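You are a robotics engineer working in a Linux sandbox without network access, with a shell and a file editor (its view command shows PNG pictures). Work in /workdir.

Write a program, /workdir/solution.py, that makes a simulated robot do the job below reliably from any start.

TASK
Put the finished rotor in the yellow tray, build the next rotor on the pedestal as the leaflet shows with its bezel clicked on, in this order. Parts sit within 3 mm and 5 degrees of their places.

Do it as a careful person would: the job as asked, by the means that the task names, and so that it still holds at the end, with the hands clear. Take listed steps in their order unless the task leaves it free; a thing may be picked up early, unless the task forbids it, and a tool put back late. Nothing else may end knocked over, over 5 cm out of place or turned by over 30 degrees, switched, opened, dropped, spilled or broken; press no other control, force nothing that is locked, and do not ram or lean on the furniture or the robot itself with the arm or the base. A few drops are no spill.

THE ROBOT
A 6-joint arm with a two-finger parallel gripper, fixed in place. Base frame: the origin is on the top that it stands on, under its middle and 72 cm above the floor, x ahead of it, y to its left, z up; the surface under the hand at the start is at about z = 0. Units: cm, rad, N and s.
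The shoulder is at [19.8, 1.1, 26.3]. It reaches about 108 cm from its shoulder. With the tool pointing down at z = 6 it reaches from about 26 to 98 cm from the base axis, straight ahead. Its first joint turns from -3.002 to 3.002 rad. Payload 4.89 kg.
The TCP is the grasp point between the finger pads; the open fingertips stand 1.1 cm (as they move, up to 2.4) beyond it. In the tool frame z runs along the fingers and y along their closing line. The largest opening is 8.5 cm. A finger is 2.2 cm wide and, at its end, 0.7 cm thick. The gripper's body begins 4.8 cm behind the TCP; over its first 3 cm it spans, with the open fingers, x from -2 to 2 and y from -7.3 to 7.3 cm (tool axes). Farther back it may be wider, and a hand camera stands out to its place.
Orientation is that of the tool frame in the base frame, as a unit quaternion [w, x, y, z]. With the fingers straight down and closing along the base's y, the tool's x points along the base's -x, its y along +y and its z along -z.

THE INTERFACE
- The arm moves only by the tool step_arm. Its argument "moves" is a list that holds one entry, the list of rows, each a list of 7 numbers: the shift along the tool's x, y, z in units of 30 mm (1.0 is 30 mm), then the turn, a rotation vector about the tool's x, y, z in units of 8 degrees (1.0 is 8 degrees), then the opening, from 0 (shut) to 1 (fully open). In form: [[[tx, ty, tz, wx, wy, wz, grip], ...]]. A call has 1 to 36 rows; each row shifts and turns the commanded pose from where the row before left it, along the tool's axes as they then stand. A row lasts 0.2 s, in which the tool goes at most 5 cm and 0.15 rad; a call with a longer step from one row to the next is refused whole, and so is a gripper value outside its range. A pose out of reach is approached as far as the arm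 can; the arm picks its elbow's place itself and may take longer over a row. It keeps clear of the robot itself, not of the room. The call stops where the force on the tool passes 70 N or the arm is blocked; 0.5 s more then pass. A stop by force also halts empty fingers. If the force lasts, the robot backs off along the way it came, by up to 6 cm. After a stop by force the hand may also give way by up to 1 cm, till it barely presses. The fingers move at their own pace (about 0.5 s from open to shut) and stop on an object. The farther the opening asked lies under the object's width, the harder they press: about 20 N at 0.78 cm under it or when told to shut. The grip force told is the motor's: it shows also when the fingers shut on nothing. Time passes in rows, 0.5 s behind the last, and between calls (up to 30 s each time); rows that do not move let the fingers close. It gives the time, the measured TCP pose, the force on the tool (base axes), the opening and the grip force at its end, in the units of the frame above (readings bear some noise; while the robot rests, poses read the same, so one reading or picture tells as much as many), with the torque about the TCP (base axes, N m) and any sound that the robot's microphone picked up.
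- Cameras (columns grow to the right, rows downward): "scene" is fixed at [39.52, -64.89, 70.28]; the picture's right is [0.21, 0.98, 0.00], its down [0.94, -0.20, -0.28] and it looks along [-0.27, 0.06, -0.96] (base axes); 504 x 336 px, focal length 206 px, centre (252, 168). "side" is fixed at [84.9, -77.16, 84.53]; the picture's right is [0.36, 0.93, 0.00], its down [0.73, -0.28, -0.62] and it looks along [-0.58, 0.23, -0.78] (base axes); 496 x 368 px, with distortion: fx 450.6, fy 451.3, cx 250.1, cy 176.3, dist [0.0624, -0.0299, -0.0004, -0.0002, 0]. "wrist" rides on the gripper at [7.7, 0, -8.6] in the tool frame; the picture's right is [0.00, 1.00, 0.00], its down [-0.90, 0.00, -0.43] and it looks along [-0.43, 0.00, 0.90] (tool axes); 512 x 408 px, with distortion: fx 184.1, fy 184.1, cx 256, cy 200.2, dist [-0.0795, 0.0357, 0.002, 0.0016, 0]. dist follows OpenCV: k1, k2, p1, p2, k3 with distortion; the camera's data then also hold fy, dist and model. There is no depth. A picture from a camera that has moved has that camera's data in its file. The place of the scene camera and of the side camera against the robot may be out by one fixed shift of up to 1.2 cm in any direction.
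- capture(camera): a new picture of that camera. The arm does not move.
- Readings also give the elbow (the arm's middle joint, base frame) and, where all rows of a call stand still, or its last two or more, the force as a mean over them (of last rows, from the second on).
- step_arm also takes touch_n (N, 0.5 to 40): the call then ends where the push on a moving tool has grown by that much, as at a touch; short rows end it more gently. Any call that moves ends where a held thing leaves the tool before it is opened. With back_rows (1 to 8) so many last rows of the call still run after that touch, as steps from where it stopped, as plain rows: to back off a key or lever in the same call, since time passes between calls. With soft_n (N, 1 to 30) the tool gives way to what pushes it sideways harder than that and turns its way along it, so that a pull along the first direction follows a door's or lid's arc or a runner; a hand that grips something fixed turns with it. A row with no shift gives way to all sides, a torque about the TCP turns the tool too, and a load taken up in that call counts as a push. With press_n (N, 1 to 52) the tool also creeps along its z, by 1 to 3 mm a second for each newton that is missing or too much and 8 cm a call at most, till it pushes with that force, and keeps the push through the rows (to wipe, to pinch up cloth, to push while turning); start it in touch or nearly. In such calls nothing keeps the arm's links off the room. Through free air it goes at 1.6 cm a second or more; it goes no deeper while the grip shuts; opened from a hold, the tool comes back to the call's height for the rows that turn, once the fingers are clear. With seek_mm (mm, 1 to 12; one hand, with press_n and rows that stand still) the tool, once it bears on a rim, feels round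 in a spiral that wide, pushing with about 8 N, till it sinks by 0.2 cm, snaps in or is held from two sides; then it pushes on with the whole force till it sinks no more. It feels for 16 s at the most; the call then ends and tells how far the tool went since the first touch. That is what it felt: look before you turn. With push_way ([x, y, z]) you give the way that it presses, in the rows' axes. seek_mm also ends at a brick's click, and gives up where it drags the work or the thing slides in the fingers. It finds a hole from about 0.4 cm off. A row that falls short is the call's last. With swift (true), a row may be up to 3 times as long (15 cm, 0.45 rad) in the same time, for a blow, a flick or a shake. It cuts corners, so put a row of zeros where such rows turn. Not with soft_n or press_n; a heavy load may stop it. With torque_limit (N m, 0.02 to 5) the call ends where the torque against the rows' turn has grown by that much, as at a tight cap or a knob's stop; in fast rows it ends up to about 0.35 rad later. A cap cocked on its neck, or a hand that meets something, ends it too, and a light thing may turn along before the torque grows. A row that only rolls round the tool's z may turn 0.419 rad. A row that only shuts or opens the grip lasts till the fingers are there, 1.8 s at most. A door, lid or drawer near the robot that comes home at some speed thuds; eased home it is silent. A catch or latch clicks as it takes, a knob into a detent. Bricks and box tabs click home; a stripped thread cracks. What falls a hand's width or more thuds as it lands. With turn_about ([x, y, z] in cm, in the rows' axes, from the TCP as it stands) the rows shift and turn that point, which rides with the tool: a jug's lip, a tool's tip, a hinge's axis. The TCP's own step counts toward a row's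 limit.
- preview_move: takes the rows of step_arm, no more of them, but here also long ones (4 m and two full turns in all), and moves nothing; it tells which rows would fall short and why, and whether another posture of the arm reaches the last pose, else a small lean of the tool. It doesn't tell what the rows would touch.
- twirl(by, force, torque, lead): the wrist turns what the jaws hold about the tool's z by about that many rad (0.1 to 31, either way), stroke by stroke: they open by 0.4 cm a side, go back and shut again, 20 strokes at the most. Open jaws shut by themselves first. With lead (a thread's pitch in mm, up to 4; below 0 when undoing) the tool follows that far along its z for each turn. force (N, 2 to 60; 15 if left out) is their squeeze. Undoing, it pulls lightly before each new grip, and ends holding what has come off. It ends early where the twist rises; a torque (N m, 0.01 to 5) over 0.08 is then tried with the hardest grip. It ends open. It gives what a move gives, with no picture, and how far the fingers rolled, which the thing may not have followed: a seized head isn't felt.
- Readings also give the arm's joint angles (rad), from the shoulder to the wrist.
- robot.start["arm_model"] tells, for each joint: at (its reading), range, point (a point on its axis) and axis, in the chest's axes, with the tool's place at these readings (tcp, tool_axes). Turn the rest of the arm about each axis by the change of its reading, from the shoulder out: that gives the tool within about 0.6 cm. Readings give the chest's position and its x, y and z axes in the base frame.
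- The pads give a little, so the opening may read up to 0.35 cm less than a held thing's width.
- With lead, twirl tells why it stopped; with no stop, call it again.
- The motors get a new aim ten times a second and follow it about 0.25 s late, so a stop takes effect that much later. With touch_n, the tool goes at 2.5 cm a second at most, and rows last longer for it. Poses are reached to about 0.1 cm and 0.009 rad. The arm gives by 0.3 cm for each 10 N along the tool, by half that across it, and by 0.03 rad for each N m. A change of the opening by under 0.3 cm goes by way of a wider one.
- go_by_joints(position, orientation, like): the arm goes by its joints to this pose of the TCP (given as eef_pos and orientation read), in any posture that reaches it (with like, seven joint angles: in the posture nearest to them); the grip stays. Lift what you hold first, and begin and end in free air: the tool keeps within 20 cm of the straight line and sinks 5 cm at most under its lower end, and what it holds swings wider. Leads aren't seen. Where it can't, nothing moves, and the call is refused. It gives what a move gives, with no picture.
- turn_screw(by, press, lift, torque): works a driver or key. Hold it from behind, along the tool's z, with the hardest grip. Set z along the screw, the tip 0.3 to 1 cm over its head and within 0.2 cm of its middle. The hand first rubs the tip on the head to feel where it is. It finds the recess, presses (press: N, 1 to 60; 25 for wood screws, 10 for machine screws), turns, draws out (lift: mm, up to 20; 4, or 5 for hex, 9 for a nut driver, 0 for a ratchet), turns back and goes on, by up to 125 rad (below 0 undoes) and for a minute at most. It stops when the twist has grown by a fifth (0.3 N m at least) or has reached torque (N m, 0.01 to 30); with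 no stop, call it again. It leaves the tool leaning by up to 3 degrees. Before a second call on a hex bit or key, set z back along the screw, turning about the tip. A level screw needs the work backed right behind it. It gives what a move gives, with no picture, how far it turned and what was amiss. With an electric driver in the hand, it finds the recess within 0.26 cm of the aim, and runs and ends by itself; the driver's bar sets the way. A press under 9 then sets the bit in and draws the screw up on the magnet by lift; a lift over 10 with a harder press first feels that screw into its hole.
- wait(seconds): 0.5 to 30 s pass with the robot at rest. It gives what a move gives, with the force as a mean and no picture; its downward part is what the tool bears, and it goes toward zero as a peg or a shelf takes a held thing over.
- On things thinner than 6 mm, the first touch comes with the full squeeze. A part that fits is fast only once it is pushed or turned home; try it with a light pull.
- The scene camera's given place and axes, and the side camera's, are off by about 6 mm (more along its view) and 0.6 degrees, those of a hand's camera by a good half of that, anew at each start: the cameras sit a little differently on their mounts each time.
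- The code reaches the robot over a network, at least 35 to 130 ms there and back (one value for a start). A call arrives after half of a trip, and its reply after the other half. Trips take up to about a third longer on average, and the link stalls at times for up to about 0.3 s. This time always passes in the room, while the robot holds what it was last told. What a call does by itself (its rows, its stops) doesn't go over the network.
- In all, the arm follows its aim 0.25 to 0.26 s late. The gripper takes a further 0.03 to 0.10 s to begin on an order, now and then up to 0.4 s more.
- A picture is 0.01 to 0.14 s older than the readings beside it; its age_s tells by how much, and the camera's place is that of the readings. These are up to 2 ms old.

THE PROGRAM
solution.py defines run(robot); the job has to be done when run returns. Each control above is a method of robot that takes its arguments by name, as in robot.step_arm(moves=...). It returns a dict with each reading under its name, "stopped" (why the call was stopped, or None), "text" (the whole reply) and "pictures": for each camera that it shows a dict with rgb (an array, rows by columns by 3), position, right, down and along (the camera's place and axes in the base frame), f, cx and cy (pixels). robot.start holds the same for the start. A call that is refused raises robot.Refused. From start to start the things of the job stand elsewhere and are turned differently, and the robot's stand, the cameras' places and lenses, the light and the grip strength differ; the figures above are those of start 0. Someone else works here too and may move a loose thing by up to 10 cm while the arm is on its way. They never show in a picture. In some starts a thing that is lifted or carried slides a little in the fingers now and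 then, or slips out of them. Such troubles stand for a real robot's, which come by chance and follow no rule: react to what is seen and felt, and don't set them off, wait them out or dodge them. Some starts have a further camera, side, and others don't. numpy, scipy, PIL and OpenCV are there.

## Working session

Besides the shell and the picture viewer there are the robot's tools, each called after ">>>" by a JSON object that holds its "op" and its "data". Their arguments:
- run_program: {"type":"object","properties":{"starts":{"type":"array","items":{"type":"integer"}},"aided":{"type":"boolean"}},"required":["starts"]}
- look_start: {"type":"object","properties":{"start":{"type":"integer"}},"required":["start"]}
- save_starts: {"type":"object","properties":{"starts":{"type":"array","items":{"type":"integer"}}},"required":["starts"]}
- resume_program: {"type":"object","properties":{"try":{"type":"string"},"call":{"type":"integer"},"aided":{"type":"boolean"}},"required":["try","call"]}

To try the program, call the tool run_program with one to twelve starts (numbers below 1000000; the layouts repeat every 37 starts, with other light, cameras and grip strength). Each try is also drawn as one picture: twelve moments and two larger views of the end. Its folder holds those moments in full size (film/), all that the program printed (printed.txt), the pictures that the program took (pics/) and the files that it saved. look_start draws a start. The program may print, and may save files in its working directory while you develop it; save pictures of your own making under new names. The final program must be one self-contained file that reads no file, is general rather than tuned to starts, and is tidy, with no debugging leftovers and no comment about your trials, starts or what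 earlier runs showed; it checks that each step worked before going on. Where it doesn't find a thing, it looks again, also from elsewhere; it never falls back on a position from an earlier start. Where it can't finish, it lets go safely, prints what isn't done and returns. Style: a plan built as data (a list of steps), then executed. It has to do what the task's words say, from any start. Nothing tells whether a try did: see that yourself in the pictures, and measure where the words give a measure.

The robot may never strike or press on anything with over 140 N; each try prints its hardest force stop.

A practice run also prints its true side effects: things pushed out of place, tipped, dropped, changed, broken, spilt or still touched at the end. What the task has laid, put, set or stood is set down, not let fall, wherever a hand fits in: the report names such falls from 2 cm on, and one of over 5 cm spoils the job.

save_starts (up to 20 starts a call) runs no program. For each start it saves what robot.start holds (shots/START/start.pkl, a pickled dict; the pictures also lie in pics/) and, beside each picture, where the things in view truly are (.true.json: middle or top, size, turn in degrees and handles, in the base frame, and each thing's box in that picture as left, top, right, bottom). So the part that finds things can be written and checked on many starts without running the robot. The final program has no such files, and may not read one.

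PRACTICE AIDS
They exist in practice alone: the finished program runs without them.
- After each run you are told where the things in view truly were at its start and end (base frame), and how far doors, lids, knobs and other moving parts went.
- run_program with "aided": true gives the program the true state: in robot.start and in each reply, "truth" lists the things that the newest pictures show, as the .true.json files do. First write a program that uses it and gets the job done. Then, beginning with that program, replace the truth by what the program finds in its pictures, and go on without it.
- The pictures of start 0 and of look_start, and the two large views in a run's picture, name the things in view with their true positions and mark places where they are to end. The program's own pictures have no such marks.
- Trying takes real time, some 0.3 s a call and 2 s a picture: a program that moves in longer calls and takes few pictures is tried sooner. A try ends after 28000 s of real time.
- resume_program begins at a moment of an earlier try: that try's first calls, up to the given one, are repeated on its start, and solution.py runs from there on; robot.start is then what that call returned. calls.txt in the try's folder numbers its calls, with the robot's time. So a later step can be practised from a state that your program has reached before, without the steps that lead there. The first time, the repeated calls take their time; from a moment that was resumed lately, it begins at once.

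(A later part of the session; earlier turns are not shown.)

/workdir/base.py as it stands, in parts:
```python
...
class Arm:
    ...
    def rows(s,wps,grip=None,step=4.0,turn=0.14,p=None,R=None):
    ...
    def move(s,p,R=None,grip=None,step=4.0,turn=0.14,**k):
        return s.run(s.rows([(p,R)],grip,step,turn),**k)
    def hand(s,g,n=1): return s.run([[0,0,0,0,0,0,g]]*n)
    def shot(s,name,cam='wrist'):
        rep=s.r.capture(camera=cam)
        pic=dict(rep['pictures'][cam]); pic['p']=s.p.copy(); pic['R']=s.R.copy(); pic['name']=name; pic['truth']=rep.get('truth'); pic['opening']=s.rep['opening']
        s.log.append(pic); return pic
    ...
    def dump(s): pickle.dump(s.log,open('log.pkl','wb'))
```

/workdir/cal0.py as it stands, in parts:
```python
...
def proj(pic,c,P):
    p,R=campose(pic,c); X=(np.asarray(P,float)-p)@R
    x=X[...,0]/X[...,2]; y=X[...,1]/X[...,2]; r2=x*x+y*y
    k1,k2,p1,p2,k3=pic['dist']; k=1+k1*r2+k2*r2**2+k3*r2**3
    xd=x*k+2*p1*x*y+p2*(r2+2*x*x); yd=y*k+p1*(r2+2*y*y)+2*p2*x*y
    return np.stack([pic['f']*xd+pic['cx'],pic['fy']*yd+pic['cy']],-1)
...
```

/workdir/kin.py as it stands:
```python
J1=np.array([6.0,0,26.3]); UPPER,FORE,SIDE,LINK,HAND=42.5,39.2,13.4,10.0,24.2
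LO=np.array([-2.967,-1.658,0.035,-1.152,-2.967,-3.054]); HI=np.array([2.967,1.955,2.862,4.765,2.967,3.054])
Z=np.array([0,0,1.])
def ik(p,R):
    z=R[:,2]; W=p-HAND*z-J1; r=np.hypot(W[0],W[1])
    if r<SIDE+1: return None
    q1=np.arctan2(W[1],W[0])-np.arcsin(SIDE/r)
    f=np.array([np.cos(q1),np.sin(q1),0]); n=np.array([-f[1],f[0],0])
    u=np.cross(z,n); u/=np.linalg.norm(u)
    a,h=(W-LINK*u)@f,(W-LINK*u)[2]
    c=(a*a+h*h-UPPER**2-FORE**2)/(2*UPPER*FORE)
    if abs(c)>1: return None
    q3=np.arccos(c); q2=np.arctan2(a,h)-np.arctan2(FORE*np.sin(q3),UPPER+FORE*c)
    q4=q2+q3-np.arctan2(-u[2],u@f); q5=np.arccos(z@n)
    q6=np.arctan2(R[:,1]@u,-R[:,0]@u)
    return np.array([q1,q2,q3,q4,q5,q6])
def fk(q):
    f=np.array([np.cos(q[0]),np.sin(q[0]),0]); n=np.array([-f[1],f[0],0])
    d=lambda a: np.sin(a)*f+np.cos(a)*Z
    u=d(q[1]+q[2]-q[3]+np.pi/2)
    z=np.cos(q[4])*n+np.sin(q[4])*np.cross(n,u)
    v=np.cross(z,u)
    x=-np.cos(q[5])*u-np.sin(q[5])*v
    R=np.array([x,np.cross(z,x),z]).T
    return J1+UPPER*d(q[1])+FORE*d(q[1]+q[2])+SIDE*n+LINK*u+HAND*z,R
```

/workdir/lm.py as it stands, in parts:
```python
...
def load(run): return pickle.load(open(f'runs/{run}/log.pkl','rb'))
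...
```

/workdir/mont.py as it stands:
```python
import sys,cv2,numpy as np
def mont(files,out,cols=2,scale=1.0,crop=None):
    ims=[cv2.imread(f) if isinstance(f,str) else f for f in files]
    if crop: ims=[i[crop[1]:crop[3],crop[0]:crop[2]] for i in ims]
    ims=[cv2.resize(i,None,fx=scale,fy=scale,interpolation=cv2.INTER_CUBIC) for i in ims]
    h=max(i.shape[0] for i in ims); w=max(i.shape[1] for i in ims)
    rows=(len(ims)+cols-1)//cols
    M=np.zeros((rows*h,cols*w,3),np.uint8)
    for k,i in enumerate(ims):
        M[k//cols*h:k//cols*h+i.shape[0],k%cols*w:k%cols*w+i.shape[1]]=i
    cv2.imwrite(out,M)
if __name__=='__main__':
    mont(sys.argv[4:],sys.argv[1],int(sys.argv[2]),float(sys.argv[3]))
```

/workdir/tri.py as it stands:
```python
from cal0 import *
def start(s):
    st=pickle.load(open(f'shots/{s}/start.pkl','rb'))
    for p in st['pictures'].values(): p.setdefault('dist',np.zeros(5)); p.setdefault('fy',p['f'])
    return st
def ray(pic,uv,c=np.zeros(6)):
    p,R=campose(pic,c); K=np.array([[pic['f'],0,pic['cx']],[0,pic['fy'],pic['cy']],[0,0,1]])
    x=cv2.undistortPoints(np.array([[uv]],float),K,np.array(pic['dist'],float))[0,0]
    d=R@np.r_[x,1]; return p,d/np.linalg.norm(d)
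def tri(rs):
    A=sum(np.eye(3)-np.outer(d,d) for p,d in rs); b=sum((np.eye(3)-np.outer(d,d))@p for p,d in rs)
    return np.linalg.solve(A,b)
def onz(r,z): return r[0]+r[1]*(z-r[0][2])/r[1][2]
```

```bash
cd /workdir; cat runs/019_start12/printed.txt | grep -v '^stopped' | cut -c1-420
```

```text
[ 43.94 -29.44  14.05] 1.38
-- (0, 0) soft [0. 0. 0.]
touch [ 0.03 -0.01 -1.92] F [0.0, -0.4, -0.5] o 1.38 165 []
soft [ 0.04 -0.03 -1.93] F [-0.7, 0.95, 5.55] o 1.38 169 []
-- (0.15, 0) soft [ 0.16 -0.02  0.02]
touch [ 0.11  0.   -1.92] F [1.0, 0.5, 0.0] o 1.38 177 []
soft [ 0.13  0.   -1.93] F [-0.85, 0.62, 5.8] o 1.38 182 []
-- (0, -0.15) soft [-0.01 -0.12 -0.03]
touch [ 0.05 -0.06 -1.91] F [0.1, -0.2, -0.1] o 1.38 188 []
soft [ 0.06 -0.07 -1.91] F [-0.65, 1.21, 5.6] o 1.38 192 []
-- (-0.3, 0) soft [-0.31 -0.02  0.02]
touch [-0.24  0.02 -0.33] F [0.8, -0.5, 0.5] o 1.38 196 []
soft [-0.22 -0.01 -0.34] F [-0.62, 0.97, 5.47] o 1.38 201 []
-- (0, 0.3) soft [-0.06  0.29 -0.02]
touch [-0.04  0.28 -0.32] F [-0.2, 0.3, 0.2] o 1.38 209 []
soft [-0.02  0.25 -0.33] F [-0.71, 1.02, 5.6] o 1.38 214 []
-- (0, 0) seek [-0.04  0.02 -0.02]
touch [-0.03  0.01 -1.91] F [-0.6, 0.3, -0.4] o 1.38 220 []
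seek [-0.18 -0.23 -1.92] F [-0.04, -0.17, 7.65] o 1.38 226 ['the tool went since the first touch: [-0.16, -0.23, 0.0]']
-- (0.15, 0) seek [ 0.11 -0.01  0.  ]
touch [ 0.13  0.13 -0.33] F [-0.3, 0.1, 0.1] o 1.38 230 []
seek [-0.16  0.08 -1.95] F [-0.57, 0.46, 5.28] o 1.38 235 ['the tool went since the first touch: [-0.29, -0.03, -1.6]']
-- (0, -0.15) seek [ 0.02 -0.1  -0.01]
touch [ 0.05 -0.12 -0.33] F [-0.2, -0.6, 0.2] o 1.38 242 []
seek [-0.22  0.07 -1.94] F [-0.38, 0.38, 5.29] o 1.38 247 ['the tool went since the first touch: [-0.25, 0.19, -1.6]']
-- (-0.3, 0) seek [-0.31 -0.02  0.  ]
touch [-0.28 -0.06 -1.94] F [0.5, -0.5, 1.0] o 1.38 256 []
seek [-0.28  0.16 -1.93] F [0.09, 0.55, 7.51] o 1.38 263 ['the tool went since the first touch: [-0.01, 0.23, 0.0]']
-- (0, 0.3) seek [-0.02  0.27  0.02]
touch [-0.04  0.3  -0.36] F [-0.3, -0.5, 1.0] o 1.38 269 []
seek [-0.22  0.12 -1.95] F [-0.51, 0.31, 5.24] o 1.38 274 ['the tool went since the first touch: [-0.2, -0.17, -1.6]']
[('aluminium sleeve', [44.0, -26.7, 7.7], 86.0, 0), ('moulded carrier', [44.0, -26.7, 8.7], 54.0, 0), ('drive stud', [43.7, -29.5, 11.6], -149.0, 0), ('leaflet', [48.0, -58.2, 13.3], 180.0, 0)] [ 43.69 -29.29  14.57]
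```

```bash
cd /workdir; python -c "
from tri import *
for s in range(37):
    st=start(s); print(s,{k:(np.round(p['position']).tolist(),round(p['f'])) for k,p in st['pictures'].items() if k!='wrist'})
" | head -14; python - <<'E'
import sys; sys.path.insert(0,'/workdir')
import os; os.chdir('/workdir')
from mont import mont
import glob
mont([sorted(glob.glob(f'shots/{s}/pics/*wrist.png'))[0] for s in range(36)],'tmp/m.png',6,0.6)
E
```

```text
0 {'scene': ([40.0, -65.0, 70.0], 206), 'side': ([85.0, -77.0, 85.0], 451)}
1 {'scene': ([23.0, -50.0, 70.0], 224), 'side': ([128.0, -7.0, 79.0], 375)}
2 {'scene': ([6.0, -49.0, 55.0], 212), 'side': ([105.0, 5.0, 86.0], 460)}
3 {'scene': ([40.0, 64.0, 55.0], 204), 'side': ([139.0, -4.0, 67.0], 408)}
4 {'scene': ([40.0, 49.0, 71.0], 201), 'side': ([113.0, 7.0, 79.0], 360)}
5 {'scene': ([40.0, -50.0, 70.0], 212), 'side': ([130.0, 8.0, 122.0], 486)}
6 {'scene': ([6.0, -50.0, 71.0], 191), 'side': ([132.0, 16.0, 114.0], 508)}
7 {'scene': ([23.0, 50.0, 71.0], 235), 'side': ([96.0, 95.0, 78.0], 365)}
8 {'scene': ([40.0, 49.0, 71.0], 232), 'side': ([121.0, -0.0, 94.0], 332)}
9 {'scene': ([40.0, -49.0, 70.0], 217), 'side': ([114.0, -3.0, 90.0], 420)}
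10 {'scene': ([41.0, 64.0, 55.0], 222), 'side': ([85.0, 109.0, 66.0], 429)}
11 {'scene': ([5.0, 50.0, 70.0], 185), 'side': ([-32.0, 17.0, 119.0], 508)}
12 {'scene': ([40.0, -49.0, 54.0], 174), 'side': ([94.0, 22.0, 88.0], 508)}
13 {'scene': ([40.0, -49.0, 71.0], 223), 'side': ([131.0, 18.0, 117.0], 508)}
```

View /workdir/tmp/m.png

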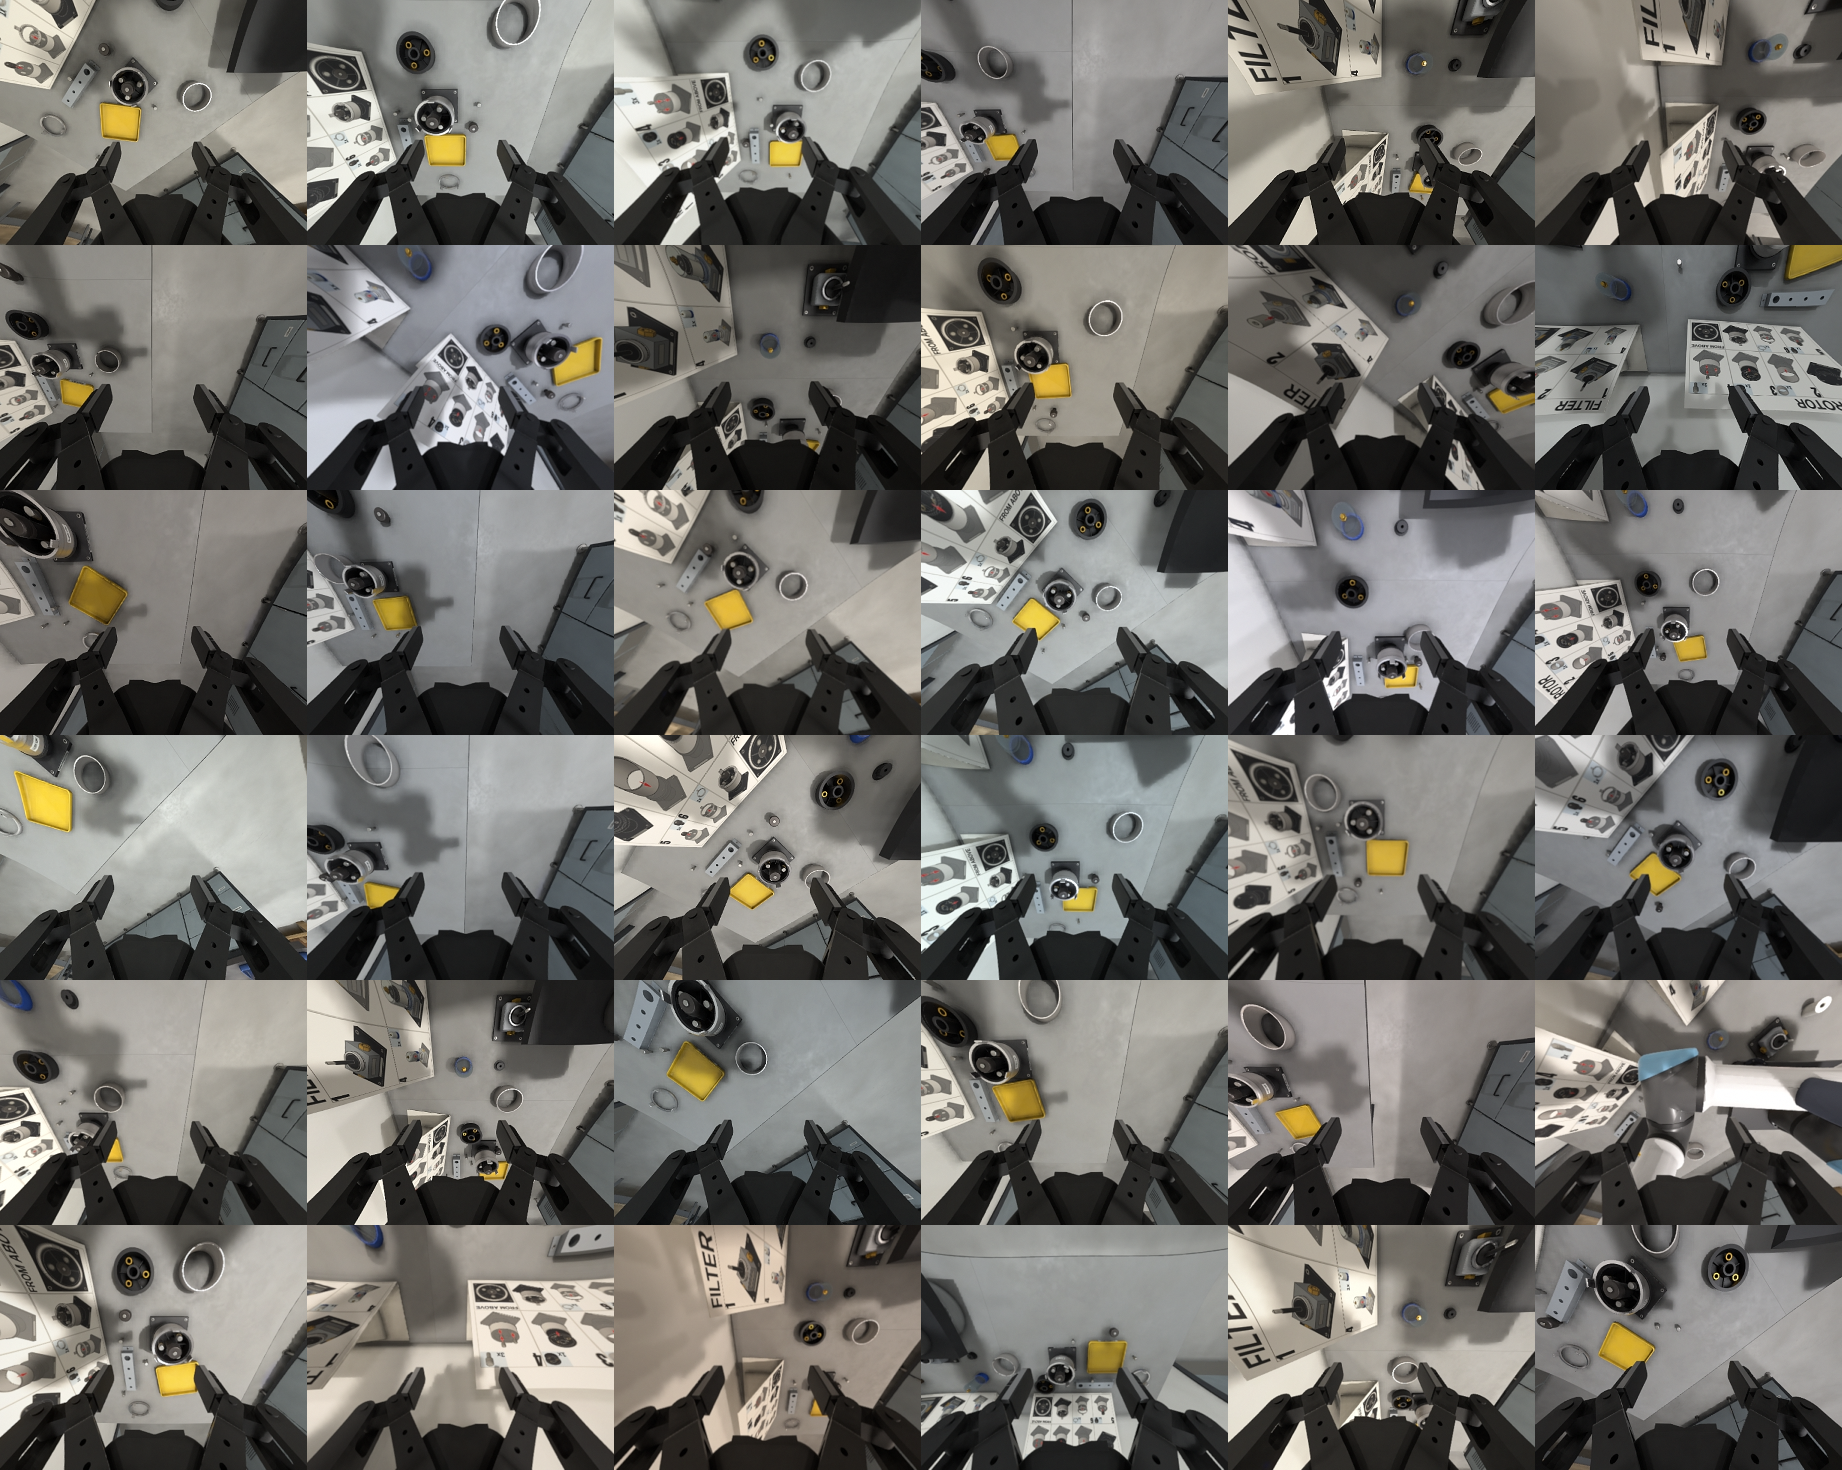

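```bash
cd /workdir; cat > ex11.py <<'E'
def run(robot):
    a=Arm(robot)
    s=robot.start['pictures']['side']; c=np.array(s['position']); al=np.array(s['along']); dn=np.array(s['down']); rt=np.array(s['right'])
    p=c+50*al+9*dn
    def ortho(x,z):
        z=z/np.linalg.norm(z); x=x-z*(x@z); x/=np.linalg.norm(x); return np.array([x,np.cross(z,x),z]).T
    def goj(p,R):
        q0=np.delete(a.q,2); q1=ik(p,R); print(q1)
        n=int(np.abs(q1-q0).max()/0.05)+1
        a.run(a.rows([fk(q0+(q1-q0)*t) for t in np.arange(1,n+1)/n])); a.move(p,R)
    a.move(a.p+[0,0,8])
    goj(p,ortho(al,dn))
    for g in (1,0.6,0.25,0):
        a.hand(g); a.shot('y','side'); a.shot('w')
    goj(p,ortho(rt,dn)); a.shot('x','side')
    goj(p,ortho(-al,dn)); a.shot('y2','side')
    a.dump()
E
cat base.py kin.py ex11.py > solution.py
```

```text
(no output)
```

>>> {"op": "run_program", "data": {"starts": [0], "aided": true}}

```text
start 0: the program ran to its end; ended at 28 s after 21 calls; force stops 0; side effects: none; picture: runs/020_start0/film.png
truly, at the start (base frame, cm): finished rotor middle [19.2, -50.1, 9.5], turned 135.0 degrees; yellow tray top [35.1, -57.0, 0.4], turned 82.0 degrees; aluminium sleeve middle [23.6, -28.2, 2.1], turned 30.0 degrees; moulded carrier middle [-5.9, -38.7, 2.4], turned -13.0 degrees; drive stud middle [53.9, -70.9, 1.5], turned -165.0 degrees; drive stud middle [28.1, -42.7, 1.5], turned -168.0 degrees; drive stud middle [17.1, -72.1, 1.5], turned 94.0 degrees; steel hub middle [8.8, -58.2, 2.2], turned 95.0 degrees; tabbed bezel middle [36.7, -87.7, 1.4], turned -56.0 degrees; yellow tray middle [35.1, -57.0, 1.0], turned 82.0 degrees
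truly, at the end (base frame, cm): yellow tray top [35.1, -57.0, 0.4], turned 82.0 degrees; aluminium sleeve middle [23.6, -28.2, 2.1], turned 30.0 degrees; drive stud middle [53.9, -70.9, 1.5], turned -165.0 degrees; drive stud middle [28.1, -42.7, 1.5], turned -168.0 degrees; drive stud middle [17.1, -72.1, 1.5], turned 94.0 degrees; steel hub middle [8.8, -58.2, 2.2], turned 95.0 degrees; tabbed bezel middle [36.7, -87.7, 1.4], turned -56.0 degrees
[-1.19294815  0.67010883  1.19292163  2.57220842  0.96055231 -0.58884804]
[-1.19294815  0.67010883  1.19292163  2.57220842  0.96055231  0.98196064]
[-1.19294815  0.67010883  1.19292163  2.57220842  0.96055231  2.55274461]
```

```bash
cd /workdir; cat > t1.py <<'E'
from meas import *
L=load('020_start0')
def plane(p,ax,k=25):
    a,b=np.meshgrid(np.arange(-12,12,1/k),np.arange(-26,4,1/k))
    P=p['p']+a[...,None]*p['R'][:,ax]+b[...,None]*p['R'][:,2]
    uv=proj(p,np.zeros(6),P).astype(np.float32)
    im=cv2.remap(bgr(p),uv[...,0],uv[...,1],cv2.INTER_CUBIC)
    im=(255*(im/255.)**0.6).astype(np.uint8)
    o=im.copy()
    for x in range(-12,12,2): cv2.line(o,((x+12)*k,0),((x+12)*k,9999),(0,255,0),1); cv2.putText(im,str(x),((x+12)*k+2,12),0,0.45,(0,0,255))
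    for y in range(-26,4,2): cv2.line(o,(0,(y+26)*k),(9999,(y+26)*k),(0,255,0),1); cv2.putText(im,str(y),(2,(y+26)*k-2),0,0.45,(0,0,255))
    return cv2.addWeighted(im,0.8,o,0.2,0)
mont([plane(L[i],1) for i in (0,2,4,6,9)]+[plane(L[8],0)],'tmp/m.png',3)
E
python t1.py
```

```text
(no output)
```

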